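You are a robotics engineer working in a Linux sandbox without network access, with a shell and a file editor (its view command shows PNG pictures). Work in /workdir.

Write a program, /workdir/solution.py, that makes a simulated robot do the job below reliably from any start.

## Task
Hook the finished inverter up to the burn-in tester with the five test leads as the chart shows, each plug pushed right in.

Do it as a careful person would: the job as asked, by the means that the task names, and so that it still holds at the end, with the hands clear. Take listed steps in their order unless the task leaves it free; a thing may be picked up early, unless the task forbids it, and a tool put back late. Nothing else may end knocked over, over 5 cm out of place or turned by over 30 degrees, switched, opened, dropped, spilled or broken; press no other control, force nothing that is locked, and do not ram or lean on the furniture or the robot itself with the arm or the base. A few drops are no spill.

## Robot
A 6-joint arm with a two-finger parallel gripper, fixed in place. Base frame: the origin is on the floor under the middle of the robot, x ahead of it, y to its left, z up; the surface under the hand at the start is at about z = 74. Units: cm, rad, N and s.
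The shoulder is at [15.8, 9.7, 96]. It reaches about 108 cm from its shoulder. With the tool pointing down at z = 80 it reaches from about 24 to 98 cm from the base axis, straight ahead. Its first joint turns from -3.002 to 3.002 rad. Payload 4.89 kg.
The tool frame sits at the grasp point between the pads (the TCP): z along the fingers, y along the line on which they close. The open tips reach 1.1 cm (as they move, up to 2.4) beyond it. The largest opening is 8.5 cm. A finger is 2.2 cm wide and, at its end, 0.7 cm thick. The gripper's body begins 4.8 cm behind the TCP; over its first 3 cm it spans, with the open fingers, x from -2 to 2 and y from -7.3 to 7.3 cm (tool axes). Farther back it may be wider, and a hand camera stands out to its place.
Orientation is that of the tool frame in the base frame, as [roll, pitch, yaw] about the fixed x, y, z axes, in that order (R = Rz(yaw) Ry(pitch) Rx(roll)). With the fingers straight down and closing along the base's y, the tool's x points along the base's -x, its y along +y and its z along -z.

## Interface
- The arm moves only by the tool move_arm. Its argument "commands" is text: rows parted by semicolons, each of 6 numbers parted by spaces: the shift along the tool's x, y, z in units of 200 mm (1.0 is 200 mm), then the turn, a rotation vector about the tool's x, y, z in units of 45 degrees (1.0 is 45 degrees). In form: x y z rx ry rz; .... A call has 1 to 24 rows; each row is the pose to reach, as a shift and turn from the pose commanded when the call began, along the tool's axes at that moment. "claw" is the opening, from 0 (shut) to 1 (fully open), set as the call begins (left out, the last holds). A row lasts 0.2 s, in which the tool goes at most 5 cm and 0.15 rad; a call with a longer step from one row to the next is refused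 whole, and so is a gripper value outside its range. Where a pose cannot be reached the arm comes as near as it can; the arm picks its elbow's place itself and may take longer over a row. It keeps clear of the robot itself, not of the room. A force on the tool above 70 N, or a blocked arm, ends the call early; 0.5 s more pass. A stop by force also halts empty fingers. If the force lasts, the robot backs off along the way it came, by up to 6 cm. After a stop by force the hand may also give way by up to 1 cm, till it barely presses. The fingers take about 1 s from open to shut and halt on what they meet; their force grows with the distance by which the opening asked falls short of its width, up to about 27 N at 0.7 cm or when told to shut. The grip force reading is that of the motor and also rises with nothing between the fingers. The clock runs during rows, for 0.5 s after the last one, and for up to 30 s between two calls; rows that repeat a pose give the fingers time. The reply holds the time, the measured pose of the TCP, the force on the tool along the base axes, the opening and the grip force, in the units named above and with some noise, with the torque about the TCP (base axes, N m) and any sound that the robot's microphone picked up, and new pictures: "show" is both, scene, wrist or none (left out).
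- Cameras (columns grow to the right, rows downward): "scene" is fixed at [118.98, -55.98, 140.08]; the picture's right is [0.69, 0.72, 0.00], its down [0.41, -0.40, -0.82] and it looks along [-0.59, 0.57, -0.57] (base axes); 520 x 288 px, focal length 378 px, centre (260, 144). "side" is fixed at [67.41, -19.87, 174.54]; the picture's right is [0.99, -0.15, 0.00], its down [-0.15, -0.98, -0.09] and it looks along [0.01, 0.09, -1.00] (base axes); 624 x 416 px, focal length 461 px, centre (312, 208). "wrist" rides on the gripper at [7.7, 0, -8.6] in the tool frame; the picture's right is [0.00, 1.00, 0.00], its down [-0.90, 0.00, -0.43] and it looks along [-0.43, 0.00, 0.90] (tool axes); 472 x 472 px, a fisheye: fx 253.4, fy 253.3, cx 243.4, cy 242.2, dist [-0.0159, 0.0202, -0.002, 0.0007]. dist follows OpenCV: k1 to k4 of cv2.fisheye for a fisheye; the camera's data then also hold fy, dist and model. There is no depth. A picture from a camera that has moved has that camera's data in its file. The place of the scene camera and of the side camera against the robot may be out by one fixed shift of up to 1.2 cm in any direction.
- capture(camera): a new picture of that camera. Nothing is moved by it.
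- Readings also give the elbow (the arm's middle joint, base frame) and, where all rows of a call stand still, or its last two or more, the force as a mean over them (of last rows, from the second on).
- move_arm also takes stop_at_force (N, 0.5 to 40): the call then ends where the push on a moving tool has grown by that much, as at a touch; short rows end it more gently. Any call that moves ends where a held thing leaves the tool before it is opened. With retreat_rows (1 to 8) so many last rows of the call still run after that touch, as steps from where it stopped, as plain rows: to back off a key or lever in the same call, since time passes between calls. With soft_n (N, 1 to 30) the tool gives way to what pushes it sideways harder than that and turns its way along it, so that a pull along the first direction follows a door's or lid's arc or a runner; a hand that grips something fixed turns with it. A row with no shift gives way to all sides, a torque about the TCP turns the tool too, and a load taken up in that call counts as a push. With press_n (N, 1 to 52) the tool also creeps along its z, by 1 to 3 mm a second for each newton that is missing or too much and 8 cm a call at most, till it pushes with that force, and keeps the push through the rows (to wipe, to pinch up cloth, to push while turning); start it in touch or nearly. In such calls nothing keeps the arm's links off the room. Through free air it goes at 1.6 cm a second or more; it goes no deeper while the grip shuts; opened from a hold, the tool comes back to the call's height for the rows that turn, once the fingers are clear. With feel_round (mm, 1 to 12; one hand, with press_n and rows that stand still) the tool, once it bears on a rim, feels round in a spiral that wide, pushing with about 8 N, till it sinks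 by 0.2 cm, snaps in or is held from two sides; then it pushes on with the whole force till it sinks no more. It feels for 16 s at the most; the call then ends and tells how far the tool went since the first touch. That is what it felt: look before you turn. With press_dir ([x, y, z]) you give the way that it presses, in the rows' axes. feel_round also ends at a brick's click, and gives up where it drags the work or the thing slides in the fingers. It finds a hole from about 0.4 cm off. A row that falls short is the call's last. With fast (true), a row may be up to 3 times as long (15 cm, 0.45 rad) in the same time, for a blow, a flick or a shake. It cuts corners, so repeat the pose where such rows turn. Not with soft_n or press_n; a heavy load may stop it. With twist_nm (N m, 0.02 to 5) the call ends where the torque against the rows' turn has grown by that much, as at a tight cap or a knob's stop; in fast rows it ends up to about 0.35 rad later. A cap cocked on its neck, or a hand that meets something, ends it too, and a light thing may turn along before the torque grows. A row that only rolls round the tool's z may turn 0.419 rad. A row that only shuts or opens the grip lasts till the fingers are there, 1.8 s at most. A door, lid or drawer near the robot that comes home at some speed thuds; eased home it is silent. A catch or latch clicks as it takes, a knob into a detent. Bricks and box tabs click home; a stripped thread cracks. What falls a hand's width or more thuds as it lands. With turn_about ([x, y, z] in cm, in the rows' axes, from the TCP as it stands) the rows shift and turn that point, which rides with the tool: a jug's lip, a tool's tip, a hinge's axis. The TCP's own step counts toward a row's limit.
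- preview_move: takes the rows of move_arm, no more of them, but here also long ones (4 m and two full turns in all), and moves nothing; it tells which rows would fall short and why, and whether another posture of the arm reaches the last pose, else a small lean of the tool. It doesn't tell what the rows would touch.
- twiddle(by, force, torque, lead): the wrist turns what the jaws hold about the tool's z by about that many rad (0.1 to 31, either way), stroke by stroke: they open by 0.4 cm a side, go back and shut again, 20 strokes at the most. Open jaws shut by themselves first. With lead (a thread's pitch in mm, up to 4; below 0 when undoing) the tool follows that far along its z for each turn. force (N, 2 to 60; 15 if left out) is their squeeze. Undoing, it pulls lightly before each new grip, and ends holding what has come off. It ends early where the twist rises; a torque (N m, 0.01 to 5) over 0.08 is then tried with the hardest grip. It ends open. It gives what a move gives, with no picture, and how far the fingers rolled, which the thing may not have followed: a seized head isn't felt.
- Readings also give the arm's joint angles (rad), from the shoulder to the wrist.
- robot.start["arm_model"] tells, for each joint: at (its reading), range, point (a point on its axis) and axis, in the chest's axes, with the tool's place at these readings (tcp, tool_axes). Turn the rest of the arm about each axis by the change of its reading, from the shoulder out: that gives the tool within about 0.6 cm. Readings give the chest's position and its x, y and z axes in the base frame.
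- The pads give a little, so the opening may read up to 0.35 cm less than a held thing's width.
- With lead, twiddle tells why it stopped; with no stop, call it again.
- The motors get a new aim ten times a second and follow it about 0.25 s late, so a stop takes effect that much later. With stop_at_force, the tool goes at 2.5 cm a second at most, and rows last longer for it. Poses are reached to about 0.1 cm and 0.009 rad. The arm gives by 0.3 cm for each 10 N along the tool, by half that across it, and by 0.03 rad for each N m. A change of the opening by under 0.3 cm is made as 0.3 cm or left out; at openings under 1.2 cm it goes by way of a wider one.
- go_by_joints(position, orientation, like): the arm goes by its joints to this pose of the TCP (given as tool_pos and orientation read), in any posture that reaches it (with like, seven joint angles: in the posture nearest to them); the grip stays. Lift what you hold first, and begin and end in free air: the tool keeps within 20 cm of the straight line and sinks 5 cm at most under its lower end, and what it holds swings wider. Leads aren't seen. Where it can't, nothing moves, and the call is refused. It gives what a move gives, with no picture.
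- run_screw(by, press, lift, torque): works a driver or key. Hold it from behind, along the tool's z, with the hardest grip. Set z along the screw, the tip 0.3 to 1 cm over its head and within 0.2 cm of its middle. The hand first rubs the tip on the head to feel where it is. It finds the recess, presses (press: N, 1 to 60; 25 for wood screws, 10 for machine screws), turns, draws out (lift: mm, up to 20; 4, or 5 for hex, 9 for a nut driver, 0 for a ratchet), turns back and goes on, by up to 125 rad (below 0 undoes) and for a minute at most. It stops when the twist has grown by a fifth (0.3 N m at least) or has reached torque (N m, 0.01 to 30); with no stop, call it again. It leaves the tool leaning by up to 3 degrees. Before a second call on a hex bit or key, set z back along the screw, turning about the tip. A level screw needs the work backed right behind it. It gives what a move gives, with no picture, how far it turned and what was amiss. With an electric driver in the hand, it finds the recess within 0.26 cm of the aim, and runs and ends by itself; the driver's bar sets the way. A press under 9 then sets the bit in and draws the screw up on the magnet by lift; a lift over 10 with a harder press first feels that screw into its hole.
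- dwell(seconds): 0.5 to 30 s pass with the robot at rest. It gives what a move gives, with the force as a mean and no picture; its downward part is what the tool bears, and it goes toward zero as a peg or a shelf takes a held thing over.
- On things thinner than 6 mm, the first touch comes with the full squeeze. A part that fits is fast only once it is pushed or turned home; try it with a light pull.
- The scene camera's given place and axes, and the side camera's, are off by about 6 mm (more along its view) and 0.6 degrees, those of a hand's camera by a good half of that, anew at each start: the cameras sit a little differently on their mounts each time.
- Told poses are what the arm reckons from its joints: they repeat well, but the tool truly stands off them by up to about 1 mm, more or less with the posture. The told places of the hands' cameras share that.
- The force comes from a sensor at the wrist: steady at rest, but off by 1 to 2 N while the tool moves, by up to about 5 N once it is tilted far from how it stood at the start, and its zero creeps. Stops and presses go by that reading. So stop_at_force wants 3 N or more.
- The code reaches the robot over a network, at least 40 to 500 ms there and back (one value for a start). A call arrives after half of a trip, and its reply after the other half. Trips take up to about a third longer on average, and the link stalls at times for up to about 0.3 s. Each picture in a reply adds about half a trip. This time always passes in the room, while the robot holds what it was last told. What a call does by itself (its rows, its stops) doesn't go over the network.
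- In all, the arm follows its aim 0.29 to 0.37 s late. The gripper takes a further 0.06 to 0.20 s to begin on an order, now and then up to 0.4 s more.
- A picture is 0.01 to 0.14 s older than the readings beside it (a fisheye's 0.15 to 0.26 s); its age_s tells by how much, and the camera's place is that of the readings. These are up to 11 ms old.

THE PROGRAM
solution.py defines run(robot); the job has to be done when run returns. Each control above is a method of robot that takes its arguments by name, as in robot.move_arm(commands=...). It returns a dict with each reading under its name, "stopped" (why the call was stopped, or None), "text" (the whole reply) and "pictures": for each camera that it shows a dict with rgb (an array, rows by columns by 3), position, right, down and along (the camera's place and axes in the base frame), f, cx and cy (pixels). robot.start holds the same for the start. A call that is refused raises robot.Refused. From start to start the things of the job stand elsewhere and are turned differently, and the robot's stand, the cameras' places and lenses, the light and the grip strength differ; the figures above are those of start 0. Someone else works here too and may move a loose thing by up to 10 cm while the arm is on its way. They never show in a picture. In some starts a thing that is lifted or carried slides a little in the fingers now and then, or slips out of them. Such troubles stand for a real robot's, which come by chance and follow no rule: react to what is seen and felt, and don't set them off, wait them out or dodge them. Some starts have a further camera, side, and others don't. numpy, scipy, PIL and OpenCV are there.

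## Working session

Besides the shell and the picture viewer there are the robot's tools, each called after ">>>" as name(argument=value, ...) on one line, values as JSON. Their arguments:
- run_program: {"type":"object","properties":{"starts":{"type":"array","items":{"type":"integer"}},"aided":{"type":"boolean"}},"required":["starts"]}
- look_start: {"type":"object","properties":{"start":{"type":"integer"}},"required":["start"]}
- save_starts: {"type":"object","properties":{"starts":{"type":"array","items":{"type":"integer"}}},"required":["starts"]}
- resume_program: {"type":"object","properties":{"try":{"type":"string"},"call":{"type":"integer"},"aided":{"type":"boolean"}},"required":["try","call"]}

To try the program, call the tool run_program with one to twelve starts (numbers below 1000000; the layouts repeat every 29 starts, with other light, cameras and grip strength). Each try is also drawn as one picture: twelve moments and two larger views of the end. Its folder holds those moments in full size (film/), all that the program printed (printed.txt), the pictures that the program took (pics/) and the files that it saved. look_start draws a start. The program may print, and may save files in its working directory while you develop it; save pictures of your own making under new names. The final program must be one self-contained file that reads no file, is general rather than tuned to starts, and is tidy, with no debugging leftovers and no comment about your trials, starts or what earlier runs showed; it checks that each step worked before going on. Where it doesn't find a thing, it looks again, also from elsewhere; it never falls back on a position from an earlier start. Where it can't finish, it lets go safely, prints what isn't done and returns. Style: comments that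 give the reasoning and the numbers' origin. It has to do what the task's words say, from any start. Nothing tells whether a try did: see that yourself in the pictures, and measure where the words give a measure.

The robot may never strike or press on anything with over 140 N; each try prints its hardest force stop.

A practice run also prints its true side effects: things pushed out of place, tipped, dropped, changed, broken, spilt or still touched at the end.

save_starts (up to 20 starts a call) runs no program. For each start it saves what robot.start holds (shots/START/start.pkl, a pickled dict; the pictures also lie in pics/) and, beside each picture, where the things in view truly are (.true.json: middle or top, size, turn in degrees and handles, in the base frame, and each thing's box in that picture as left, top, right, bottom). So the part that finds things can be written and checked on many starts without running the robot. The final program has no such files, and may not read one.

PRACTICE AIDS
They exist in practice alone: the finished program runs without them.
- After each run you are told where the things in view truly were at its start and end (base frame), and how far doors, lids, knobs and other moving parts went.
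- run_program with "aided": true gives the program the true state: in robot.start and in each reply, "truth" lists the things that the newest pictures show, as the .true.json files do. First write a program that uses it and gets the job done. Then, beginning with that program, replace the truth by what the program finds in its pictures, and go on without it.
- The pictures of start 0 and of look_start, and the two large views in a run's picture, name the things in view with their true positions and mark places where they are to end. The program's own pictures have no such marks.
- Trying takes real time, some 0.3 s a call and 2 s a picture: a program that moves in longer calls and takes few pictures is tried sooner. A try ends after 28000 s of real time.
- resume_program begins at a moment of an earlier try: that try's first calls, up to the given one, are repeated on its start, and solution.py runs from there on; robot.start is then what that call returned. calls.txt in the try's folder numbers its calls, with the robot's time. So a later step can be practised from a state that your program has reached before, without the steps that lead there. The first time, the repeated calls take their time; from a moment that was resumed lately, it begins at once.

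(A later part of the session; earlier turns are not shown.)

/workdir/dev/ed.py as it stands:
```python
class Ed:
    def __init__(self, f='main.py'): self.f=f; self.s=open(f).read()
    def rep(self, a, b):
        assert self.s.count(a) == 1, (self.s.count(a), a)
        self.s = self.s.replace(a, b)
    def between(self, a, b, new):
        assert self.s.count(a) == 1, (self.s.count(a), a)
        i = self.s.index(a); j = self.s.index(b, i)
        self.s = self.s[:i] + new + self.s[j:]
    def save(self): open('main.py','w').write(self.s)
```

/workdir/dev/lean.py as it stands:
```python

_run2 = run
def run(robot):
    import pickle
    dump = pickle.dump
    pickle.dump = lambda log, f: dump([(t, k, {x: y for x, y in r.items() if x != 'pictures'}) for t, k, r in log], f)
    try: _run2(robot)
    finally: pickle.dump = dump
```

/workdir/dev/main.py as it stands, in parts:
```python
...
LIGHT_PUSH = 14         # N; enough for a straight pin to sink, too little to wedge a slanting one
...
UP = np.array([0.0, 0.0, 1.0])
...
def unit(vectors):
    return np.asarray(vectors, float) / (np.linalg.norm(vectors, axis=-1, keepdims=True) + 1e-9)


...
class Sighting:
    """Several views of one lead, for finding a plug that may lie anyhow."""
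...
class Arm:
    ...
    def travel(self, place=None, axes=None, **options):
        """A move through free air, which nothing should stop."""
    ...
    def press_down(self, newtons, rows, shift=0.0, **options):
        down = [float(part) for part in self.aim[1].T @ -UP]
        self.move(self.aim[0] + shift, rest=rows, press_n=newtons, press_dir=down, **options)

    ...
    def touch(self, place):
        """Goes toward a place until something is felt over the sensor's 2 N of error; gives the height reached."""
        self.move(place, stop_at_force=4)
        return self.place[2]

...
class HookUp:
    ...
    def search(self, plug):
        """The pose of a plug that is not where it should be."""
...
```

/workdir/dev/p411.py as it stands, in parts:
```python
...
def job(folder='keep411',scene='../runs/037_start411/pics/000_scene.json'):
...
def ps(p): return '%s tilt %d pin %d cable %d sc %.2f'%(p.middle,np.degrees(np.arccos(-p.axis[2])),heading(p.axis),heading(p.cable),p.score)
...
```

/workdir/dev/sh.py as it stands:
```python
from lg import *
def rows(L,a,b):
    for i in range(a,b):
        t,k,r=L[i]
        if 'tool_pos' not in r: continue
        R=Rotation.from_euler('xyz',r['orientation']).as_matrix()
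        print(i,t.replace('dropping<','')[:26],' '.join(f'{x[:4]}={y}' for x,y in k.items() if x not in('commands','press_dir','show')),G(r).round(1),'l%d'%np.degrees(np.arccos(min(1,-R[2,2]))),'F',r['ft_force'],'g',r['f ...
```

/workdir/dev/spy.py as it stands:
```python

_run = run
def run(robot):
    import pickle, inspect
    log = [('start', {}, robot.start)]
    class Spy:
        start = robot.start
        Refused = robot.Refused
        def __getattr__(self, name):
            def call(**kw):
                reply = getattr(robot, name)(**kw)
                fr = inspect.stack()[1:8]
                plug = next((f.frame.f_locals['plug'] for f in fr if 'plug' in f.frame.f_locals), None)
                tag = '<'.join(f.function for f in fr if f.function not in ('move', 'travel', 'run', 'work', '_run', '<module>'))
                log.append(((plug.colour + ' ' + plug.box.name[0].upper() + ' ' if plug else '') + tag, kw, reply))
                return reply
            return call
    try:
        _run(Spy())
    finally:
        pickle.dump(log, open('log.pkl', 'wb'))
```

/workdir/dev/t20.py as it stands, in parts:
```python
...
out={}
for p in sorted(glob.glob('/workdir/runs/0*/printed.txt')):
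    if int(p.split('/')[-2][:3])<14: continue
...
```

```bash
cd /workdir/dev; python t23.py 042; diff main_v7.py main.py
```

```text
402 22 greI l0 t4: .0/.69 -.1/.66 -.2/.64 .1/.65 -.5/.64 .4/.04 P14>-.1 R-.0/-.12 P14>-.7 P22>-1.2*
402 79 bluT l19 t9: -.1/-.25 F14>-.8 R-.0/-1.03 P14>-1.6 P22>-2.0*
402 98 broI l0 t12: .0/1.00 -.0/.99 -.2/.95 .2/.96 -.4/.93 .4/.90 -.6/.89 .6/.84 -.8/.82 .8/.80 -1.0/.78 1.0/.78 -1.2/.75 1.2/.74 -1.4/.72 1.3/.67 P14>.3 R.0/.59 P14>-.1 P22>-.9*
402 174 blaI l0 t8: -.0/.83 -.0/.82 -.3/.84 .1/.81 -.4/.78 .3/.78 -.6/.25 P14>.2 R-.1/.05 P14>-.5 P22>-1.0*
402 205 redT l19 t4: .1/.85 .1/.84 -.1/.84 .4/.45 P14>.1 R.1/.01 P14>-.6 P22>-1.0*
405 36 greT l19 t7: .0/.85 -.1/.86 -.2/.83 .1/.84 -.5/.82 .4/.68 -.7/.82 .5/.26 P14>.3 R-.0/.06 P14>-.6 P22>-1.0*
405 84 bluT l19 t3: .1/-.16 F14>-.9 R-.1/-.67 P14>-1.0 R-.5/-.32 P14>-.3 R.3/-.48 P14>-.5 R-.9/-.31 P14>-.3 R.8/-.44 P14>-.4
405 130 bluT l64 t2: -.0/1.07 F14>.2 R-.0/.15 P14>-.3 T-1.1/1.39 P20>.8*
405 152 broI l0 t5: .0/.68 .0/.67 -.1/.65 .2/.64 -.3/-.04 P14>-.1 R.1/.36 P14>-.8 P22>-1.1*
405 206 blaI l0 t7: .0/.16 F14>-.4 R-.1/-.59 P14>-1.1 P22>-1.6*
405 240 redI l0 t14: .0/.53 .0/.53 -.2/.54 .3/.51 -.4/.50 .5/.49 -.5/.48 .7/.48 -.8/.46 .9/.42 -.9/.42 1.1/.44 -1.1/-.03 P14>-.0 R-.0/-.07 P14>-.9 P22>-1.1*
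406 36 greT l20 t10: -.1/.94 -.1/.95 -.4/.92 .1/.94 -.6/.90 .3/.92 -.8/.37 P14>.4 R-.2/.23 P14>-.3 P22>-.8*
406 67 bluI l0 t3: .1/1.80 .1/1.77 -.1/1.78 .3/1.76 -.3/1.73 .6/1.68 -.5/1.68 .7/1.63 -.7/1.58 .9/1.55 -.9/1.52 1.1/1.48 P14>1.4 R.1/1.35 P14>1.3 R-.6/1.24 P14>1.2 R.8/1.21 P14>1.1 R-1.3/1.05 P14>1.0 R1.4/.79 P14>-.1 P22>-1.7 P30>-2.3 P40>-2.3 T.3/.52
657a658,662
>     def touch(self, place):
>         """Goes toward a place until something is felt over the sensor's 2 N of error; gives the height reached."""
>         self.move(place, stop_at_force=4)
>         return self.place[2]
> 
660c665
<         self.move(place - 0.1 * UP, stop_at_force=4)
---
>         self.touch(place - 0.1 * UP)
931,948c936,959
<         for spiral in (4, 8):
<             self.hover(plug, grip)
<             mouth = plug.socket - grip.tip      # the grip point when the pin is level with the panel
<             self.arm.snapped = False
<             self.arm.move(mouth - 0.8 * UP, stop_at_force=5)
<             if self.arm.place[2] > mouth[2] + 0.8:
<                 raise Setback("it has slid in the fingers")
<             self.arm.press_down(LIGHT_PUSH, 9, feel_round=spiral)
<             depth = mouth[2] - self.arm.place[2]
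<             if depth > PLUG_PIN + 0.6 or not self.arm.holds_plug():
<                 raise Setback("it gave way in the fingers")
<             if self.arm.stopped and (depth > 1.0 or self.rock_in(plug, grip)):
<                 self.arm.press_home(forces)
<                 plug.home = self.arm.snapped
<                 self.arm.move(claw=CLAW)
<                 self.arm.rise_to(self.carry_z)
<                 return
<             self.arm.rise_to(self.carry_z)
---
>         self.hover(plug, grip)
>         self.arm.snapped = False
>         depth = self.find_hole(plug.socket - grip.tip)
>         if depth > PLUG_PIN + 0.6 or not self.arm.holds_plug():
>             raise Setback("it gave way in the fingers")
>         if depth < 1.0 and not self.rock_in(plug, grip):
>             raise Setback("the pin jams in the hole")
>         self.arm.press_home(forces)
>         plug.home = self.arm.snapped
>         self.arm.move(claw=CLAW)
>         self.arm.rise_to(self.carry_z)
> 
>     def find_hole(self, mouth):
>         """How deep the pin gets under a light push; with the grip point at `mouth` it should be level with the panel.
> 
>         A spiral would drag a plug that has slid in the fingers further askew, so for such a one taps come first.
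>         """
>         proud = max(self.arm.touch(mouth - 0.8 * UP) - mouth[2], 0)
>         if proud > 1.8:
>             raise Setback("it has slid too far in the fingers")
>         for feel in (self.tap_along, self.feel_round)[::1 if proud > 0.15 else -1]:
>             depth = feel(mouth + proud * UP)
>             if depth > 0.25:
>                 return depth
950a962,989
>     def feel_round(self, mouth):
>         """Searches 0.4 cm round `mouth`; gives the pin's depth."""
>         if distance(self.arm.place[:2], mouth[:2]) > 0.5:
>             self.arm.travel(mouth + 0.8 * UP)
>             self.arm.touch(mouth - 0.8 * UP)
>         self.arm.press_down(LIGHT_PUSH, 9, feel_round=4)
>         return mouth[2] - self.arm.place[2] if self.arm.stopped else 0
> 
>     def tap_along(self, mouth):
>         """Searches along the line on which a pin swings between the pads; gives the pin's depth.
> 
>         The hole takes a pin from 0.15 cm off, so taps 0.2 cm apart do not skip it.
>         """
>         line = unit(np.cross(self.arm.axes[:, 1], UP))
>         taps = []
>         for offset in sorted(np.arange(-7, 8) * 0.2, key=abs):
>             self.arm.travel(mouth + offset * line + 0.9 * UP)
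>             self.arm.touch(mouth + offset * line - 0.9 * UP)
>             taps.append(self.arm.place)
>             lowest, highest = min(taps, key=itemgetter(2)), max(taps, key=itemgetter(2))
>             if highest[2] - lowest[2] > 0.3:
>                 if lowest is not taps[-1]:
>                     self.arm.travel(lowest + 1.2 * UP)
>                     self.arm.touch(lowest - 0.5 * UP)
>                 self.arm.press_down(LIGHT_PUSH, 7)
>                 return highest[2] - self.arm.place[2]
>         return 0
> 
961,962d999
<             if self.arm.snapped or self.arm.held.lean - tilt < -MOST_LEAN - 7:
<                 continue
964a1002,1003
>             if self.arm.snapped or self.arm.held.lean - tilt < -MOST_LEAN - 7 or overreach(caught, axes) > 1:
>                 continue
967,968c1006
<             self.arm.move(caught - 1.0 * UP, stop_at_force=5)
<             touch = self.arm.place[2]
---
>             touch = self.arm.touch(caught - 1.0 * UP)
983c1021
<         self.arm.move(seated + aside - 0.6 * UP, stop_at_force=4)
---
>         self.arm.touch(seated + aside - 0.6 * UP)
1025c1063,1064
<             return (all(distance(pose.middle[:2], top[:2]) > 1.2 for top in lookalikes)
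---
>             body = np.linspace(pose.top, pose.top + PLUG_BODY * pose.axis, 5)
>             return (all(distance(point[:2], top[:2]) > 1.05 for point in body for top in lookalikes)
1164c1203
<             self.arm.move([*self.arm.place[:2], self.panel_z - BOX_HEIGHT], stop_at_force=4)
---
>             self.arm.touch([*self.arm.place[:2], self.panel_z - BOX_HEIGHT])
```

```bash
cd /workdir/dev; python - <<'EOF'
from ed import Ed
e=Ed()
e.rep('''        The hole takes a pin from 0.15 cm off, so taps 0.2 cm apart do not skip it.
        """
        line = unit(np.cross(self.arm.axes[:, 1], UP))
        taps = []
        for offset in sorted(np.arange(-7, 8) * 0.2, key=abs):
            self.arm.travel(mouth + offset * line + 0.9 * UP)
            self.arm.touch(mouth + offset * line - 0.9 * UP)
            taps.append(self.arm.place)
            lowest, highest = min(taps, key=itemgetter(2)), max(taps, key=itemgetter(2))
            if highest[2] - lowest[2] > 0.3:
                if lowest is not taps[-1]:
                    self.arm.travel(lowest + 1.2 * UP)
                    self.arm.touch(lowest - 0.5 * UP)
                self.arm.press_down(LIGHT_PUSH, 7)
                return highest[2] - self.arm.place[2]
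        return 0
''','''        The hole takes a pin from 0.15 cm off, so taps 0.2 cm apart do not skip it. Each pushes the
        plug back by up to 0.05 cm, so a tap is compared with the one before it only.
        """
        line = unit(np.cross(self.arm.axes[:, 1], UP))
        before = self.arm.tap(mouth)
        for offset in sorted(np.arange(-8, 9) * 0.2, key=abs)[1:]:
            here = self.arm.tap(np.r_[(mouth + offset * line)[:2], before[2]])
            if abs(here[2] - before[2]) > 0.3:
                if before[2] < here[2]:
                    self.arm.tap(np.r_[before[:2], here[2]])
                self.arm.press_down(LIGHT_PUSH, 7)
                return max(here[2], before[2]) - self.arm.place[2]
            before = here
        return 0
''')
e.rep('''            self.arm.travel(mouth + 0.8 * UP)
            self.arm.touch(mouth - 0.8 * UP)
        self.arm.press_down(LIGHT_PUSH, 9, feel_round=4)''','''            self.arm.tap(mouth)
        self.arm.press_down(LIGHT_PUSH, 9, feel_round=4)''')
e.rep('''    def lower_to(self, place):''','''    def tap(self, place):
        """Hops over to a place, high enough to lift a pin out of a hole's mouth, and gives where it touches down."""
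        self.travel(place + 1.0 * UP)
        self.touch(place - 0.9 * UP)
        return self.place

    def lower_to(self, place):''')
e.save()
EOF
awk 'length>120{print FILENAME": "FNR}' main.py; python -m pyflakes main.py 2>&1 | head; cat main.py force.py spy.py lean.py > ../solution.py
```

```text
python3.13: No module named pyflakes
```

>>> run_program(starts=[401,403,407,409], aided=true)

```text
start 401: the program ran to its end; ended at 640 s after 280 calls; force stops 0; side effects: none; picture: runs/043_start401/film.png
truly, at the start (base frame, cm): red test lead middle [74.0, -4.7, 75.1]; red plug middle [53.5, -4.8, 76.9], turned 0.0 degrees; red plug middle [94.5, -4.8, 76.9], turned 180.0 degrees; black test lead middle [74.0, -1.9, 75.0]; black plug middle [50.9, -2.1, 76.9], turned 0.0 degrees; black plug middle [97.1, -2.1, 76.9], turned 180.0 degrees; brown test lead middle [74.0, 0.7, 75.1]; brown plug middle [53.5, 0.6, 76.9], turned 0.0 degrees; brown plug middle [94.5, 0.6, 76.9], turned 180.0 degrees; blue test lead middle [74.0, 3.5, 75.0]; blue plug middle [50.9, 3.3, 76.9], turned 0.0 degrees; blue plug middle [97.1, 3.3, 76.9], turned -180.0 degrees; green test lead middle [74.0, 6.1, 75.1]; green plug middle [53.5, 6.0, 76.9], turned 0.0 degrees; green plug middle [94.5, 6.0, 76.9], turned 180.0 degrees; finished inverter middle [60.5, 16.6, 76.6], turned 0.0 degrees
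truly, at the end (base frame, cm): red test lead middle [74.0, -4.7, 75.1]; red plug middle [53.5, -4.8, 76.9], turned 0.0 degrees; red plug middle [94.5, -4.8, 76.9], turned 180.0 degrees; black test lead middle [74.0, -1.9, 75.0]; black plug middle [50.9, -2.1, 76.9], turned 0.0 degrees; black plug middle [97.1, -2.1, 76.9], turned 180.0 degrees; brown test lead middle [74.0, 0.5, 75.1]; brown plug middle [53.5, 0.6, 76.9], turned 0.0 degrees; brown plug middle [94.5, 0.6, 76.9], turned 179.0 degrees; blue test lead middle [72.0, 7.2, 77.5]; blue plug middle [66.7, 13.6, 80.1], turned 83.0 degrees; blue plug middle [84.8, 13.6, 79.9], turned -111.0 degrees; green test lead middle [76.2, 6.1, 77.0]; green plug middle [69.7, 13.6, 79.9], turned -70.0 degrees; green plug middle [79.5, 13.6, 79.9], turned -146.0 degrees; burn-in tester middle [87.5, 16.6, 76.6], turned 0.0 degrees
FORCED SLIDE 0.5 cm -5 deg
The green lead's plug for the tester: the pin jams in the hole.
 found [79.3  8.4 79.9] tilt 75 pin 3 sc 0.51 err [-0.03  0.03 -0.04] z 79.8 tilt 90
The green lead's plug for the tester: the pin did not find the hole.
 found [78.   7.7 80.2] tilt 75 pin -8 sc 0.48 err [-0.    0.14 -0.03] z 80.0 tilt 78
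 HOME 3
FORCED SLIDE 0.3 cm -3 deg
The blue lead's plug for the inverter: it does not sit in its socket.
 found [61.2  3.4 79.9] tilt 90 pin 122 sc 0.13 err [ 0.    0.03 -0.04] z 80.0 tilt 93
The blue lead's plug for the inverter: it is held awkwardly and is first laid on its box.
 found [58.5  8.  79.8] tilt 75 pin 144 sc 0.32 err [ 0.11 -0.   -0.14] z 79.8 tilt 90
The blue lead's plug for the inverter: it does not sit in its socket.
GAVE UP

start 403: the program ran to its end; ended at 529 s after 263 calls; force stops 0; side effects: none; picture: runs/043_start403/film.png
truly, at the start (base frame, cm): red test lead middle [74.0, 0.3, 75.1]; red plug middle [53.5, 0.2, 76.9], turned 0.0 degrees; red plug middle [94.5, 0.2, 76.9], turned 180.0 degrees; black test lead middle [74.0, 3.0, 75.0]; black plug middle [50.9, 2.9, 76.9], turned 0.0 degrees; black plug middle [97.1, 2.9, 76.9], turned 180.0 degrees; brown test lead middle [74.0, 5.7, 75.1]; brown plug middle [53.5, 5.6, 76.9], turned 0.0 degrees; brown plug middle [94.5, 5.6, 76.9], turned 180.0 degrees; blue test lead middle [74.0, 8.4, 75.0]; blue plug middle [50.9, 8.3, 76.9], turned 0.0 degrees; blue plug middle [97.1, 8.3, 76.9], turned 180.0 degrees; green test lead middle [74.0, 11.1, 75.1]; green plug middle [53.5, 11.0, 76.9], turned 0.0 degrees; green plug middle [94.5, 11.0, 76.9], turned 180.0 degrees; door lever middle [13.9, 52.2, 102.1], turned to -0.0 degrees (shut 0.0, open 40.0)
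truly, at the end (base frame, cm): red test lead middle [65.8, 13.8, 77.6]; red plug middle [52.9, 18.6, 79.9], turned -71.0 degrees; red plug middle [79.5, 24.8, 79.9], turned -144.0 degrees; black test lead middle [69.3, 12.6, 77.8]; black plug middle [57.1, 18.6, 79.9], turned -73.0 degrees; black plug middle [84.8, 24.8, 79.9], turned -144.0 degrees; brown test lead middle [75.7, 10.9, 76.9]; brown plug middle [61.3, 18.6, 79.9], turned -69.0 degrees; brown plug middle [90.2, 18.6, 79.9], turned -113.0 degrees; blue test lead middle [74.7, 8.5, 76.1]; blue plug middle [65.5, 18.6, 79.9], turned -74.0 degrees; blue plug middle [84.8, 18.6, 79.9], turned -109.0 degrees; green test lead middle [72.9, 9.5, 76.7]; green plug middle [69.7, 18.6, 79.9], turned -78.0 degrees; green plug middle [79.5, 18.6, 79.9], turned -108.0 degrees; finished inverter middle [60.5, 21.6, 76.6], turned 0.0 degrees
truly, parts that move: door lever turns from 0 (shut) to 40 (open) degrees: -0 at the start, -0 to -0 on the way, -0 at the end
FORCED SLIDE 0.2 cm 5 deg
FORCED SLIDE 1.1 cm -11 deg
FORCED SLIDE 0.9 cm -11 deg
FORCED SLIDE 0.2 cm -11 deg
FORCED SLIDE 0.8 cm 14 deg
ALL RECOVERED

start 407: the program ran to its end; ended at 836 s after 397 calls; force stops 1, the hardest at 72 N; side effects: none; picture: runs/043_start407/film.png
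truly, at the start (base frame, cm): red test lead middle [69.0, -19.7, 75.1]; red plug middle [48.5, -19.8, 76.9], turned 0.0 degrees; red plug middle [89.5, -19.8, 76.9], turned 180.0 degrees; black test lead middle [69.0, -16.9, 75.0]; black plug middle [45.9, -17.1, 76.9], turned 0.0 degrees; black plug middle [92.1, -17.1, 76.9], turned 180.0 degrees; brown test lead middle [69.0, -14.3, 75.1]; brown plug middle [48.5, -14.4, 76.9], turned 0.0 degrees; brown plug middle [89.5, -14.4, 76.9], turned 180.0 degrees; blue test lead middle [69.0, -11.5, 75.0]; blue plug middle [45.9, -11.7, 76.9], turned 0.0 degrees; blue plug middle [92.1, -11.7, 76.9], turned -180.0 degrees; green test lead middle [69.0, -8.9, 75.1]; green plug middle [48.5, -9.0, 76.9], turned 0.0 degrees; green plug middle [89.5, -9.0, 76.9], turned 180.0 degrees; finished inverter middle [55.5, 1.6, 76.6], turned 0.0 degrees
truly, at the end (base frame, cm): red test lead middle [55.4, -5.3, 80.6]; red plug middle [42.4, 1.2, 79.9], turned -68.0 degrees; red plug middle [66.2, 5.5, 79.9], turned -148.0 degrees; black test lead middle [63.4, 3.6, 80.6]; black plug middle [46.5, 0.5, 79.9], turned -35.0 degrees; black plug middle [71.4, 4.6, 79.9], turned -142.0 degrees; brown test lead middle [60.5, -5.7, 79.5]; brown plug middle [50.7, -0.2, 79.9], turned -83.0 degrees; brown plug middle [75.6, -2.5, 79.9], turned -114.0 degrees; blue test lead middle [57.7, -3.9, 80.9]; blue plug middle [54.8, -0.9, 79.9], turned -82.0 degrees; blue plug middle [70.3, -1.5, 80.1], turned -177.0 degrees; green test lead middle [59.3, -9.8, 76.6]; green plug middle [59.0, -1.6, 79.9], turned -88.0 degrees; green plug middle [65.1, -0.6, 79.9], turned -111.0 degrees; finished inverter middle [50.4, 2.9, 76.6], turned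 -10.0 degrees
FORCED SLIDE 0.2 cm -14 deg
FORCED SLIDE 1.1 cm -14 deg
FORCED SLIDE 0.4 cm -5 deg
FORCED SLIDE 0.5 cm -7 deg
The black lead's plug for the tester: the arm was stopped on its way: stopped in row 3: the held thing left the tool; the commanded pose is now the measured one.
 found [ 87.  -12.8  76.1] tilt 90 pin -87 sc 0.10 err [ -2.14 -11.21  -0.75] z 76.8 tilt 89
The black lead's plug for the tester: the fingers could not get hold of it.
 found [ 73.5 -11.7  74.3] tilt 90 pin 12 sc 0.10 err [-14.77  -9.02  -2.56] z 76.8 tilt 89
The black lead's plug for the tester: it is held awkwardly and is first laid on its box.
 found [58.1 -5.8 74.9] tilt 75 pin 134 sc 0.37 err [ 0.05 -0.08 -0.13] z 74.7 tilt 81
The black lead's plug for the tester: the pin jams in the hole.
 found [74.6  8.1 80. ] tilt 90 pin 26 sc 0.71 err [ 0.   -0.03  0.12] z 79.8 tilt 90
 HOME 5
FORCED SLIDE 0.1 cm 11 deg
ALL RECOVERED

start 409: the program ran to its end; ended at 440 s after 228 calls; force stops 0; side effects: none; picture: runs/043_start409/film.png
truly, at the start (base frame, cm): red test lead middle [74.0, -14.7, 75.1]; red plug middle [53.5, -14.8, 76.9], turned 0.0 degrees; red plug middle [94.5, -14.8, 76.9], turned 180.0 degrees; black test lead middle [74.0, -12.0, 75.0]; black plug middle [50.9, -12.1, 76.9], turned 0.0 degrees; black plug middle [97.1, -12.1, 76.9], turned 180.0 degrees; brown test lead middle [74.0, -9.3, 75.1]; brown plug middle [53.5, -9.4, 76.9], turned 0.0 degrees; brown plug middle [94.5, -9.4, 76.9], turned 180.0 degrees; blue test lead middle [74.0, -6.6, 75.0]; blue plug middle [50.9, -6.7, 76.9], turned 0.0 degrees; blue plug middle [97.1, -6.7, 76.9], turned 180.0 degrees; green test lead middle [74.0, -3.9, 75.1]; green plug middle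 [53.5, -4.0, 76.9], turned 0.0 degrees; green plug middle [94.5, -4.0, 76.9], turned 180.0 degrees; door lever middle [13.9, 37.2, 102.1], turned to -0.0 degrees (shut 0.0, open 40.0)
truly, at the end (base frame, cm): red test lead middle [65.8, -1.1, 77.5]; red plug middle [52.9, 3.6, 79.9], turned -71.0 degrees; red plug middle [79.5, 9.8, 79.9], turned -145.0 degrees; black test lead middle [72.6, -2.4, 77.6]; black plug middle [57.1, 3.6, 79.9], turned -55.0 degrees; black plug middle [84.8, 9.8, 79.9], turned -145.0 degrees; brown test lead middle [75.7, -4.0, 76.9]; brown plug middle [61.3, 3.6, 79.9], turned -69.0 degrees; brown plug middle [90.2, 3.6, 79.9], turned -109.0 degrees; blue test lead middle [71.3, -6.0, 76.7]; blue plug middle [65.5, 3.6, 79.9], turned -74.0 degrees; blue plug middle [84.8, 3.6, 79.9], turned -112.0 degrees; green test lead middle [74.3, -5.0, 76.4]; green plug middle [69.7, 3.6, 79.9], turned -76.0 degrees; green plug middle [79.5, 3.6, 79.9], turned -106.0 degrees; finished inverter middle [60.5, 6.6, 76.6], turned 0.0 degrees
truly, parts that move: door lever turns from 0 (shut) to 40 (open) degrees: -0 at the start, -0 to -0 on the way, -0 at the end
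FORCED SLIDE 1.1 cm -5 deg
FORCED SLIDE 1.1 cm 13 deg
FORCED SLIDE 0.5 cm -5 deg
FORCED SLIDE 0.6 cm 6 deg
FORCED SLIDE 0.2 cm 7 deg
ALL RECOVERED
```

```bash
cd /workdir/dev; cp main_v7.py ../solution.py; python t23.py 043
```

```text
401 22 greI l0 t6: .0/.63 .1/.62 -.1/.62 .3/.59 -.3/.58 .5/.03 P14>-.0 R.1/.17 P14>-.7 P22>-1.2*
401 50 greT l19 t13: -.1/.38 -.0/.37 -.3/.37 .2/.36 -.5/.30 .4/.36 -.6/-.11 P14>-.1 R-.1/-.33 P14>-.3 R-.5/-.15 P14>-.1 R.4/-.53 P14>-.6 R-1.0/-.13 P14>-.1 R.8/-.34 P14>-.3
401 108 greT l61 t16: -.1/.72 F14>.1 .0/.13 -.2/.12 .3/.06 -.4/.06 .4/.06 -.5/.05 .6/.02 -.8/.00 .8/.01 -.9/-.02 1.0/-.02 -1.2/-.03 1.2/-.01 -1.4/-.03 1.4/-.03 -1.5/-.01 1.6/-.05
401 185 bluI l0 t40: .0/.06 F14>-1.5 P22>-1.9 P30>-2.1 P40>-2.1 T-.1/.31
401 238 bluI l0 t79:
401 239 bluI l62 t23: -.0/.98 F14>.1 -.1/.46 -.2/.42 .2/.32 -.4/.24 .3/.23 -.6/.28 .6/.20 -.8/-.20 P14>-1.3 T-.7/.26
403 22 greI l0 t5: -.0/.24 -.0/.23 -.2/.15 .2/.19 -.3/-.42 P14>-.6 R-.0/-.51 P14>-1.1 P22>-1.6*
403 62 bluI l0 t11: .0/.84 .0/.81 -.1/.78 .2/.80 -.3/.76 .5/.79 -.6/.73 .7/.71 -.8/.72 .9/.69 -1.0/.67 1.1/.20 P14>.2 R.1/-.02 P14>-.4 P22>-1.0*
403 131 broT l19 t13: .0/.74 -.1/.70 -.2/.72 .2/.71 -.3/.69 .3/.69 -.6/.66 .6/.68 -.8/.72 .9/.20 P14>.2 R.0/-.45 P14>-1.0*
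403 167 blaT l19 t10: -.0/.33 .1/.30 -.2/.30 .3/.30 -.4/.32 .4/.25 -.5/.30 .6/-.21 P14>-.2 R.1/-.31 P14>-.5 R-.4/.18 P14>-.3 P22>-.3 P30>-.4 P40>-2.0*
403 234 redI l0 t14: .0/.72 -.0/.70 -.2/.73 .1/.70 -.4/.71 .4/.68 -.5/.68 .6/.66 -.8/.60 .8/.62 -1.0/.14 P14>.1 R-.1/-.03 P14>-.6 P22>-1.1*
407 21 greI l0 t4: -.0/-.04 F14>-.9 R.0/-.63 P14>-1.3 P22>-1.8*
407 40 greT l19 t12: -.0/.25 F14>.2 .1/.20 -.1/.21 .3/.19 -.3/.21 .5/.19 -.5/.20 .6/.16 -.7/.17 .9/.12 -1.0/.16 1.0/-.33 P14>-.3 R.1/-.01 P14>-.8 P22>-1.0 P30>-1.5*
407 97 bluT l20 t14: -.0/.65 -.0/.65 -.3/.62 .1/.63 -.4/.62 .4/.60 -.7/.60 .6/.58 -.9/.57 .7/.59 -1.0/.57 .9/.58 -1.2/.56 1.2/.11 P14>.1 R.0/.35 P14>-.5 P22>-1.0*
407 157 broT l20 t7: .0/.36 .1/.33 -.1/.33 .3/.32 -.4/.32 .5/-.20 P14>-.2 R.1/-.51 P14>-.8 P22>-1.0 P30>-1.4*
407 274 blaI l0 t2:
407 314 blaT l0 t68:
407 315 blaT l61 t7: .0/.46 F14>-.1 R.0/-.19 P14>-.3 R-.6/.40 P14>.0 R-1.1/.42 P14>.4
407 388 redI l0 t10: -.0/-.01 F14>-.5 R-.0/-.66 P14>-1.2 P22>-1.8*
409 36 greT l19 t6: -.1/.77 -.1/.76 -.3/.75 .1/.73 -.6/.74 .3/.10 P14>.1 R-.1/.58 P14>-.6 P22>-1.0*
409 65 bluI l0 t14: -.1/1.12 -.0/1.09 -.2/1.08 .2/1.06 -.5/1.06 .4/1.05 -.6/1.03 .5/1.03 -.8/1.00 .7/.99 -1.1/.96 1.0/.97 -1.2/.50 P14>.5 R-.1/.47 P14>-.1 P22>-.7*
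409 136 broT l19 t9: -.0/.98 -.0/.96 -.2/.96 .2/.94 -.4/.43 P14>.4 R-.0/.21 P14>-.2 P22>-.5 P30>-1.0*
409 179 blaI l0 t3: .0/.41 .0/.37 -.2/-.17 P14>-.9 P22>-1.4*
409 211 redI l0 t7: .0/.15 .0/.14 -.2/.06 .2/.12 -.3/-.18 P14>-.5 R-.0/-.53 P14>-1.2 P22>-1.7*
```

```bash
cd /workdir/dev; ls ../runs/043_start407 ../runs/043_start407/pics | head -150 | tr '\n' ' '; cat p411.py; cat lg.py; cat m.py
```

```text
../runs/043_start407: calls.txt film film.png log.pkl pics printed.txt solution.py  ../runs/043_start407/pics: 000_scene.json 000_scene.png 000_side.json 000_side.png 000_wrist.json 000_wrist.png 001_scene.json 001_scene.png 003_wrist.json 003_wrist.png 005_wrist.json 005_wrist.png 006_wrist.json 006_wrist.png 007_wrist.json 007_wrist.png 009_wrist.json 009_wrist.png 010_wrist.json 010_wrist.png 012_wrist.json 012_wrist.png 013_wrist.json 013_wrist.png 016_wrist.json 016_wrist.png 019_wrist.json 019_wrist.png 028_wrist.json 028_wrist.png 043_wrist.json 043_wrist.png 054_wrist.json 054_wrist.png 097_wrist.json 097_wrist.png 105_wrist.json 105_wrist.png 114_wrist.json 114_wrist.png 123_wrist.json 123_wrist.png 165_wrist.json 165_wrist.png 173_wrist.json 173_wrist.png 182_wrist.json 182_wrist.png 191_wrist.json 191_wrist.png 215_wrist.json 215_wrist.png 227_wrist.json 227_wrist.png 228_wrist.json 228_wrist.png 230_wrist.json 230_wrist.png 231_wrist.json 231_wrist.png 232_wrist.json 232_wrist.png 233_wrist.json 233_wrist.png 235_wrist.json 235_wrist.png 236_wrist.json 236_wrist.png 238_wrist.json 238_wrist.png 239_wrist.json 239_wrist.png 241_wrist.json 241_wrist.png 242_wrist.json 242_wrist.png 243_wrist.json 243_wrist.png 244_wrist.json 244_wrist.png 246_wrist.json 246_wrist.png 247_wrist.json 247_wrist.png 248_wrist.json 248_wrist.png 249_wrist.json 249_wrist.png 252_wrist.json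 252_wrist.png 253_wrist.json 253_wrist.png 254_wrist.json 254_wrist.png 255_wrist.json 255_wrist.png 265_wrist.json 265_wrist.png 266_wrist.json 266_wrist.png 267_wrist.json 267_wrist.png 268_wrist.json 268_wrist.png 269_wrist.json 269_wrist.png 270_wrist.json 270_wrist.png 273_wrist.json 273_wrist.png 274_wrist.json 274_wrist.png 275_wrist.json 275_wrist.png 276_wrist.json 276_wrist.png 278_wrist.json 278_wrist.png 279_wrist.json 279_wrist.png 280_wrist.json 280_wrist.png 281_wrist.json 281_wrist.png 283_wrist.json 283_wrist.png 284_wrist.json 284_wrist.png 285_wrist.json 285_wrist.png 287_wrist.json 287_wrist.png 289_wrist.json 289_wrist.png 290_wrist.json 290_wrist.png 291_wrist.json 291_wrist.png 292_wrist.json 292_wrist.png import json,glob,cv2,numpy as np
from main import *
import main
np.set_printoptions(precision=2,suppress=True,linewidth=200)
def pic(p):
    d=json.load(open(p)); d['rgb']=cv2.imread(p[:-4]+'png')[:,:,::-1].copy(); return d
def job(folder='keep411',scene='../runs/037_start411/pics/000_scene.json'):
    P={int(p.split('/')[-1][:3]):p for p in sorted(glob.glob(folder+'/*wrist.json'))}
    st=dict(orientation=[3.14,0,3.14],tool_pos=[0,0,0],finger_gap=0,stopped=None,pictures=dict(wrist=pic(P[0]),scene=pic(scene)))
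    class R:
        start=st
        def capture(self,camera): return st
    j=HookUp(R()); j.at=0
    def look(*a,**k):
        j.at=min(n for n in P if n>j.at); return View(pic(P[j.at]),j.mount).without_gripper()
    j.look=look; j.arm.rise_to=lambda *a,**k: None
    j.survey(np.zeros(3)); return j
def ps(p): return '%s tilt %d pin %d cable %d sc %.2f'%(p.middle,np.degrees(np.arccos(-p.axis[2])),heading(p.axis),heading(p.cable),p.score)
if __name__=='__main__':
    j=job(); print(j.centre,j.at,j.mount)
    for c in('green','blue','brown'):
        for p in j.leads[c]: p.home=True;p.tries=1
    b=j.leads['black'][1]; b.tries=2; print(b.socket)
    cu=j.close_up
    def close(plug,place):
        s=cu(plug,place); print('  close',j.at,place,ps(s.fit(place))); return s
    j.close_up=close
    for a in (151,289,333,369,389,415):
        j.at=a; print(a,ps(j.search(b)),b.socket)
import pickle,numpy as np,cv2,sys
from m import mont
from scipy.spatial.transform import Rotation
np.set_printoptions(precision=2,suppress=True,linewidth=220)
def log(run): return pickle.load(open(f'/workdir/runs/{run}/log.pkl','rb'))
def G(r): return np.array(r['tool_pos'])+Rotation.from_euler('xyz',r['orientation']).as_matrix()[:,2]
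def bgr(r,cam='wrist'): return r['pictures'][cam]['rgb'][:,:,::-1].copy()
def show(L,a=0,b=None,pref=''):
    for i,(t,k,r) in list(enumerate(L))[a:b]:
        if 'tool_pos' in r and t.startswith(pref):
            print(i,t[:44],{x:y for x,y in k.items() if x not in('commands','press_dir')},'t%.0f'%r['time'],G(r),'F',r['ft_force'],'gap',r['finger_gap'],r['gripper_force'],r.get('heard',''),r.get('the tool went since the first touch',''),(r['stopped'] or '')[:50])
if __name__=='__main__':
    show(log(sys.argv[1]),int(sys.argv[2]),int(sys.argv[3]))
import sys,cv2,numpy as np,glob,os
def mont(ims,cols,out):
    H=max(i.shape[0] for i in ims);W=max(i.shape[1] for i in ims)
    rows=(len(ims)+cols-1)//cols
    M=np.zeros((H*rows,W*cols,3),np.uint8)
    for k,i in enumerate(ims): M[k//cols*H:k//cols*H+i.shape[0],k%cols*W:k%cols*W+i.shape[1]]=i
    cv2.imwrite(out,M)
if __name__=='__main__':
    out=sys.argv[1]; cols=int(sys.argv[2]); sc=float(sys.argv[3]); crop=eval(sys.argv[4])
    ims=[]
    for f in sys.argv[5:]:
        im=cv2.imread(f)
        if crop: im=im[crop[1]:crop[3],crop[0]:crop[2]]
        im=cv2.resize(im,None,fx=sc,fy=sc,interpolation=cv2.INTER_CUBIC if sc>=1 else cv2.INTER_AREA)
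        cv2.putText(im,os.path.basename(f)[:-4],(3,14),0,0.45,(0,255,255),1); ims.append(im)
    mont(ims,cols,out)
```

```bash
cd /workdir/dev; P=../runs/043_start407/pics; python m.py ../view/a.png 3 1.0 "(0,0,472,300)" $P/231_wrist.png $P/232_wrist.png $P/233_wrist.png $P/235_wrist.png $P/236_wrist.png $P/238_wrist.png; cat > p407.py <<'EOF'
from p411 import *
j=job('../runs/043_start407/pics','../runs/043_start407/pics/001_scene.json'); print(j.centre,j.at)
for c in('green','blue','brown'):
    for p in j.leads[c]: p.home=True;p.tries=1
b=j.leads['black'][1]; b.tries=2
cu=j.close_up
def close(plug,place):
    s=cu(plug,place); print('  close',j.at,place,ps(s.fit(place))); return s
j.close_up=close
f=Sighting.fit
def fit(self,near):
    p=f(self,near)
    if len(self.pictures)==6: print('   g',near,ps(p))
    return p
Sighting.fit=fit
j.at=226; print(ps(j.search(b)))
EOF
python p407.py
```

```text
[70.94  0.12 79.13] 16
   g [90.55 -1.3  79.13] [90.5  -1.48 79.21] tilt 137 pin -171 cable 86 sc 0.20
   g [ 46.29 -16.9   76.73] [ 45.9  -17.04  77.64] tilt 13 pin -144 cable 8 sc 0.39
   g [80.1   5.   78.73] [79.65  4.68 79.48] tilt 40 pin 37 cable 150 sc 0.15
   g [84.95 -1.35 79.53] [84.95 -1.49 80.71] tilt 14 pin -152 cable -92 sc 0.34
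   g [48.6  -6.88 76.33] [47.21 -6.67 76.43] tilt 89 pin 177 cable 94 sc 0.25
   g [86.6  -6.94 77.93] [86.91 -6.56 77.14] tilt 38 pin -18 cable -51 sc 0.12
   g [87.02 -8.54 75.93] [ 87.13 -10.78  75.67] tilt 74 pin -78 cable 45 sc 0.09
   g [51.75 -1.25 78.33] [52.06 -1.42 79.04] tilt 142 pin -25 cable 91 sc 0.14
   g [ 87.11 -18.94  75.53] [ 87.07 -18.32  75.62] tilt 88 pin -88 cable -168 sc 0.20
   g [48.05  9.92 76.73] [47.19 10.3  74.6 ] tilt 149 pin -33 cable 7 sc 0.09
   g [91.8  -6.89 75.93] [90.32 -6.59 76.7 ] tilt 119 pin 173 cable 18 sc 0.16
   g [74.55 -1.05 78.73] [74.25 -1.23 79.08] tilt 158 pin -152 cable -84 sc 0.14
   g [ 65.89 -16.73  74.33] [ 66.25 -16.85  73.21] tilt 162 pin 147 cable -16 sc 0.07
   g [87.66  9.07 79.53] [87.42  8.6  80.63] tilt 142 pin -159 cable 177 sc 0.18
   g [ 87.07 -14.94  75.53] [ 87.1  -14.09  75.62] tilt 93 pin 93 cable 12 sc 0.13
   g [64.55 -1.14 78.73] [64.95 -0.85 78.96] tilt 11 pin -105 cable -84 sc 0.12
   g [86.07  8.26 81.93] [85.57  7.87 83.23] tilt 142 pin -159 cable 177 sc 0.20
   g [79.35 -1.4  79.93] [79.77 -1.98 79.36] tilt 90 pin 82 cable -3 sc 0.15
   g [ 89.52 -19.71  77.13] [ 89.63 -19.84  77.04] tilt 21 pin -26 cable 171 sc 0.19
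   g [51.66  8.35 81.93] [54.87  8.35 81.75] tilt 17 pin 116 cable -2 sc 0.07
   g [80.05 10.2  75.93] [78.97 10.35 74.32] tilt 145 pin -152 cable -12 sc 0.10
   g [ 48.71 -19.28  76.73] [ 48.32 -19.85  76.83] tilt 156 pin 32 cable 18 sc 0.09
   g [82.06  9.02 79.53] [82.09  9.25 78.39] tilt 19 pin 66 cable -175 sc 0.10
   g [72.05 10.13 75.53] [71.45  9.38 76.08] tilt 44 pin 37 cable -2 sc 0.12
   g [ 50.31 -18.86  73.13] [ 50.61 -19.53  75.22] tilt 144 pin 31 cable -176 sc 0.12
   g [ 50.69 -17.26  75.13] [ 50.61 -19.47  75.25] tilt 144 pin 31 cable -176 sc 0.10
   g [60.15 -1.18 78.33] [60.63 -1.92 79.28] tilt 90 pin 93 cable 174 sc 0.12
   g [62.85 10.05 76.33] [64.92  9.81 76.2 ] tilt 161 pin -135 cable -8 sc 0.10
   g [ 74.69 -16.65  73.93] [ 73.64 -16.89  74.14] tilt 126 pin 22 cable 3 sc 0.14
   g [72.86  8.54 81.13] [73.74  8.6  80.81] tilt 155 pin -144 cable -174 sc 0.11
  close 239 [47.21 -6.67 76.43] [48.23 -6.75 76.11] tilt 88 pin -179 cable -68 sc 0.08
  close 244 [85.57  7.87 83.23] [84.99  8.22 84.7 ] tilt 46 pin 169 cable -163 sc 0.07
  close 249 [ 87.07 -18.32  75.62] [ 86.92 -17.92  76.05] tilt 82 pin -87 cable -152 sc 0.10
  close 255 [87.42  8.6  80.63] [87.2   9.24 77.91] tilt 135 pin -173 cable -16 sc 0.05
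[ 86.92 -17.92  76.05] tilt 90 pin -87 cable -152 sc 0.10
```

View /workdir/view/a.png

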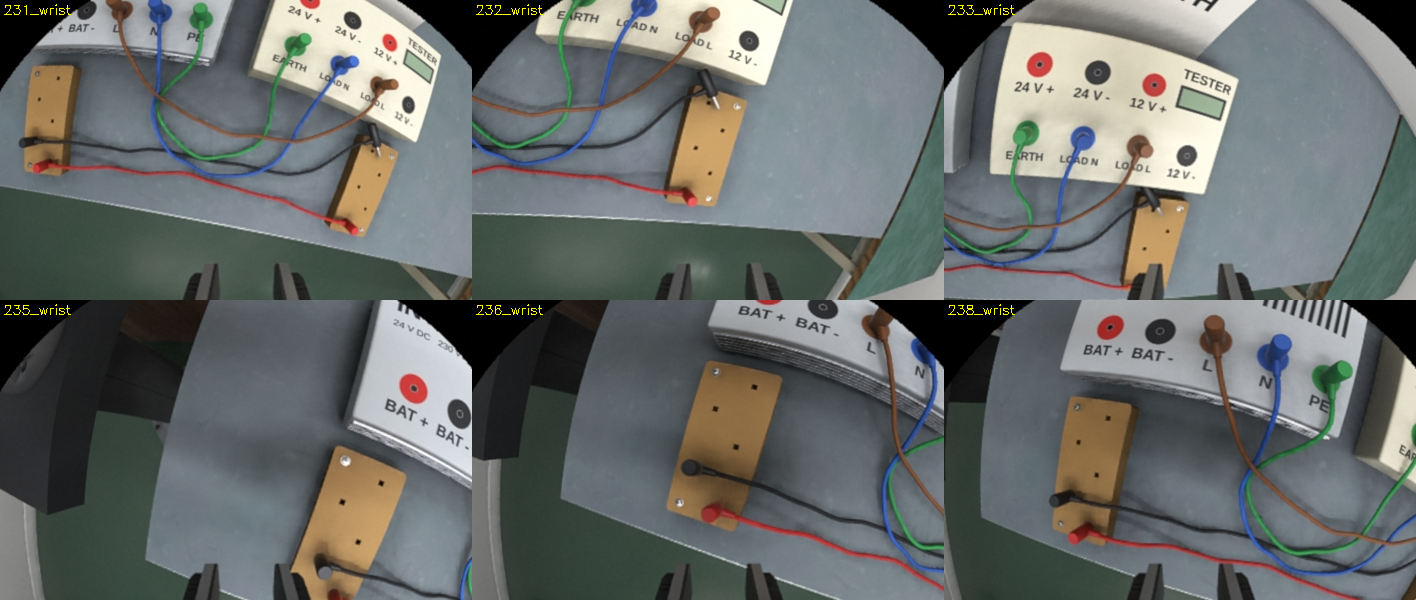

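```bash
cd /workdir; du -sh runs/* | awk '{print $1, $2}' | sed 's#runs/##' | tr '\n' ';' | cut -c1-5000; echo; grep -l "black lead's plug" runs/*/printed.txt | sed 's#runs/##;s#/printed.txt##' | tr '\n' ' '; echo; cd dev; head -50 drops.py; head -40 t20.py
```

```text
13M 003_start0;35M 004_start0;34M 005_start14;34M 005_start2;34M 005_start23;34M 005_start26;34M 005_start4;34M 005_start9;7.4M 006_start1;7.4M 006_start17;7.5M 006_start27;7.4M 006_start3;7.4M 006_start31;7.4M 006_start36;7.3M 006_start7;7.4M 006_start9;30M 007_start100;26M 007_start101;23M 007_start102;23M 007_start103;23M 007_start104;24M 007_start105;24M 007_start106;30M 007_start107;39M 007_start108;23M 007_start109;15M 008_start200;15M 008_start201;15M 008_start202;15M 008_start203;15M 008_start204;34M 009_start205;34M 009_start206;34M 009_start207;34M 009_start208;34M 009_start209;34M 009_start210;34M 010_start208;1.4M 011_start208;928K 012_start208;1.5M 013_start211;1.5M 013_start212;1.5M 014_start213;1.4M 014_start214;1.4M 014_start215;1.5M 014_start216;37M 014_start217;1.5M 014_start218;1.5M 015_start211;1.5M 015_start213;1.5M 015_start215;1.5M 015_start219;1.4M 015_start220;1.4M 015_start221;1.5M 015_start222;1.5M 015_start223;1.9M 016_start213;1.5M 017_start211;1.5M 017_start215;1.4M 017_start220;1.5M 017_start222;1.5M 017_start223;1.5M 017_start224;1.5M 017_start225;1.4M 017_start226;1.4M 018_start213;1.4M 018_start215;1.4M 018_start220;1.5M 018_start222;1.4M 018_start223;1.5M 018_start224;1.5M 018_start227;1.5M 018_start228;27M 019_start300;27M 019_start301;27M 019_start302;1.5M 019_start303;27M 019_start304;27M 019_start305;27M 019_start306;27M 019_start307;1.4M 019_start308;27M 019_start309;27M 019_start310;27M 019_start311;1.5M 020_start303;1.4M 021_start308;1.1M 022_start308;1.2M 023_start303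;904K 024_start303;1.3M 025_start303;904K 026_start303;1.1M 027_start308;1.2M 028_start308;1.4M 029_start300;1.5M 030_start300;1.4M 031_start215;1.4M 031_start220;1.4M 031_start227;1.5M 031_start228;1.5M 031_start312;1.4M 031_start313;27M 032_start101;35M 032_start211;27M 032_start213;39M 032_start214;27M 032_start215;27M 032_start220;27M 032_start303;36M 032_start308;27M 032_start312;1.4M 033_start228;1.5M 033_start314;1.4M 033_start315;1.5M 033_start316;1.4M 033_start317;1.5M 033_start318;1.5M 034_start314;1.4M 035_start315;27M 036_start314;27M 036_start315;27M 036_start317;34M 036_start318;1.4M 036_start319;27M 036_start320;1.5M 036_start321;27M 036_start322;17M 037_start400;19M 037_start401;16M 037_start402;18M 037_start403;16M 037_start404;16M 037_start405;22M 037_start406;18M 037_start407;19M 037_start408;16M 037_start409;19M 037_start410;83M 037_start411;52M 038_start319;41M 038_start321;42M 038_start400;44M 038_start411;5.2M 039_start411;6.2M 040_start411;6.5M 041_start411;14M 042_start402;18M 042_start405;32M 042_start406;24M 043_start401;14M 043_start403;37M 043_start407;15M 043_start409;

013_start211 013_start212 014_start213 014_start214 014_start217 015_start211 017_start211 018_start220 018_start222 018_start223 018_start224 018_start228 019_start303 019_start308 031_start215 031_start220 031_start228 031_start312 033_start228 033_start314 033_start316 033_start318 036_start319 036_start321 037_start411 043_start407 

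def run(robot):
    import pickle
    seed = int(abs(robot.start['pictures']['scene']['position'][0]) * 1000)
    rng = np.random.default_rng(seed)
    job = HookUp(robot); arm = job.arm; data = []
    try:
        job.survey(np.zeros(3))
        frame = np.array([job.along, job.back, UP])
        for a, b in sorted(job.leads.values(), key=lambda ends: -ends[0].rack @ job.back):
            order = (a, b) if distance(a.socket, b.rack) < distance(b.socket, a.rack) else (b, a)
            k = rng.integers(2)
            if k: job.connect(order[0])
            plug = order[k]; phase = rng.uniform(0.0, 1.0) ** 2 * 2.0
            if plug.colour == 'red': phase = rng.uniform(0, 0.05)
            travel = arm.travel; count = [0]
            def dropping(place=None, axes=None, **kw):
                if arm.holds_plug():
                    count[0] += 1
                    if count[0] - 2 == int(min(phase, 1.99)):
                        f = min(phase - (count[0] - 2), 1); p0, R0 = arm.aim
                        R = R0 if axes is None else R0 @ Rotation.from_rotvec(f * Rotation.from_matrix(R0.T @ axes).as_rotvec()).as_matrix()
                        travel(p0 + f * (np.array(place) - p0) + (1.2 * UP - 1.0 * job.back) * (plug.colour == 'red'), R); at = arm.place.copy()
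                        arm.move(claw=0.22, rest=3)
                        raise Setback(str(at.round(1)))
                travel(place, axes, **kw)
            arm.travel = dropping
            try:
                job.hover(plug, job.draw_from_rack(plug))
            except Setback as e: at = str(e)
            arm.travel = travel
            arm.rise_to(job.carry_z + 3, claw=CLAW)
            if not k: job.connect(order[1])
            reps = []; tr = {}
            for u, v in ((-18, -15), (-18, -3), (0, -3), (0, -15), (18, -15), (18, -3)):
                job.look_at(job.centre + [u, v, 0] @ frame, job.bench_heading(-75), 26); reps.append(arm.reply)
                for t in arm.reply['truth']:
                    if t['name'] == plug.colour + ' plug' and distance(t['centre'][:2], order[1 - k].socket[:2]) > 0.6: tr = t
            fixed = order[1 - k].socket; t = tr
            if t and t['centre'][2] > 70:
                c = np.r_[np.array(t['centre'][:2]) + rng.normal(size=2) * 0.7, job.panel_z]
                for u, v in ((-11, -2), (0, -10), (10, -2), (0, 5)):
                    job.look_at(c + [u, v, 0] @ frame, job.bench_heading(-75), 18); reps.append(arm.reply)
            print(plug.colour, plug.box.name[0], k, order[1 - k].home, 'at', at, '->', t and (np.round(t['centre'] - job.centre + [71, 5.2, 79.2], 1), t['tilt']))
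            data.append(dict(colour=plug.colour, side=plug.box.name, fixed=fixed, truth=t, reps=reps, mount=job.mount, hues=job.hues, centre=job.centre, sockets=[(b.places, b.colours) for b in job.boxes]))
    finally:
        pickle.dump(data, open('drops.pkl', 'wb'))
import glob,re,numpy as np
out={}
for p in sorted(glob.glob('/workdir/runs/0*/printed.txt')):
    if int(p.split('/')[-2][:3])<14: continue
    ls=open(p).read().split('\n'); first={}
    for i,l in enumerate(ls[:-1]):
        m=re.match(r"The (\w+) lead's plug for the (\w+): (.*)",l); f=re.match(r' found \[(.*?)\] tilt (\d+) pin (-?\d+)',ls[i+1])
        if m and f:
            k='slid' if ls[i-1].startswith('FORCED SLIDE') and ('slid' in m[3] or 'hole' in m[3]) else 'awk' if 'awkward' in m[3] else None
            if k: v=np.array(f[1].split(),float); out.setdefault(k,[]).append('%s%s(%.0f,%.1f,p%s%s)'%(m[1][:3],m[2][0].upper(),v[0],v[1],f[3],'' if abs(v[2]-80.1)<0.5 else ',z%.0f'%v[2]))
for k,v in out.items(): print(k,len(v),' '.join(v))
```

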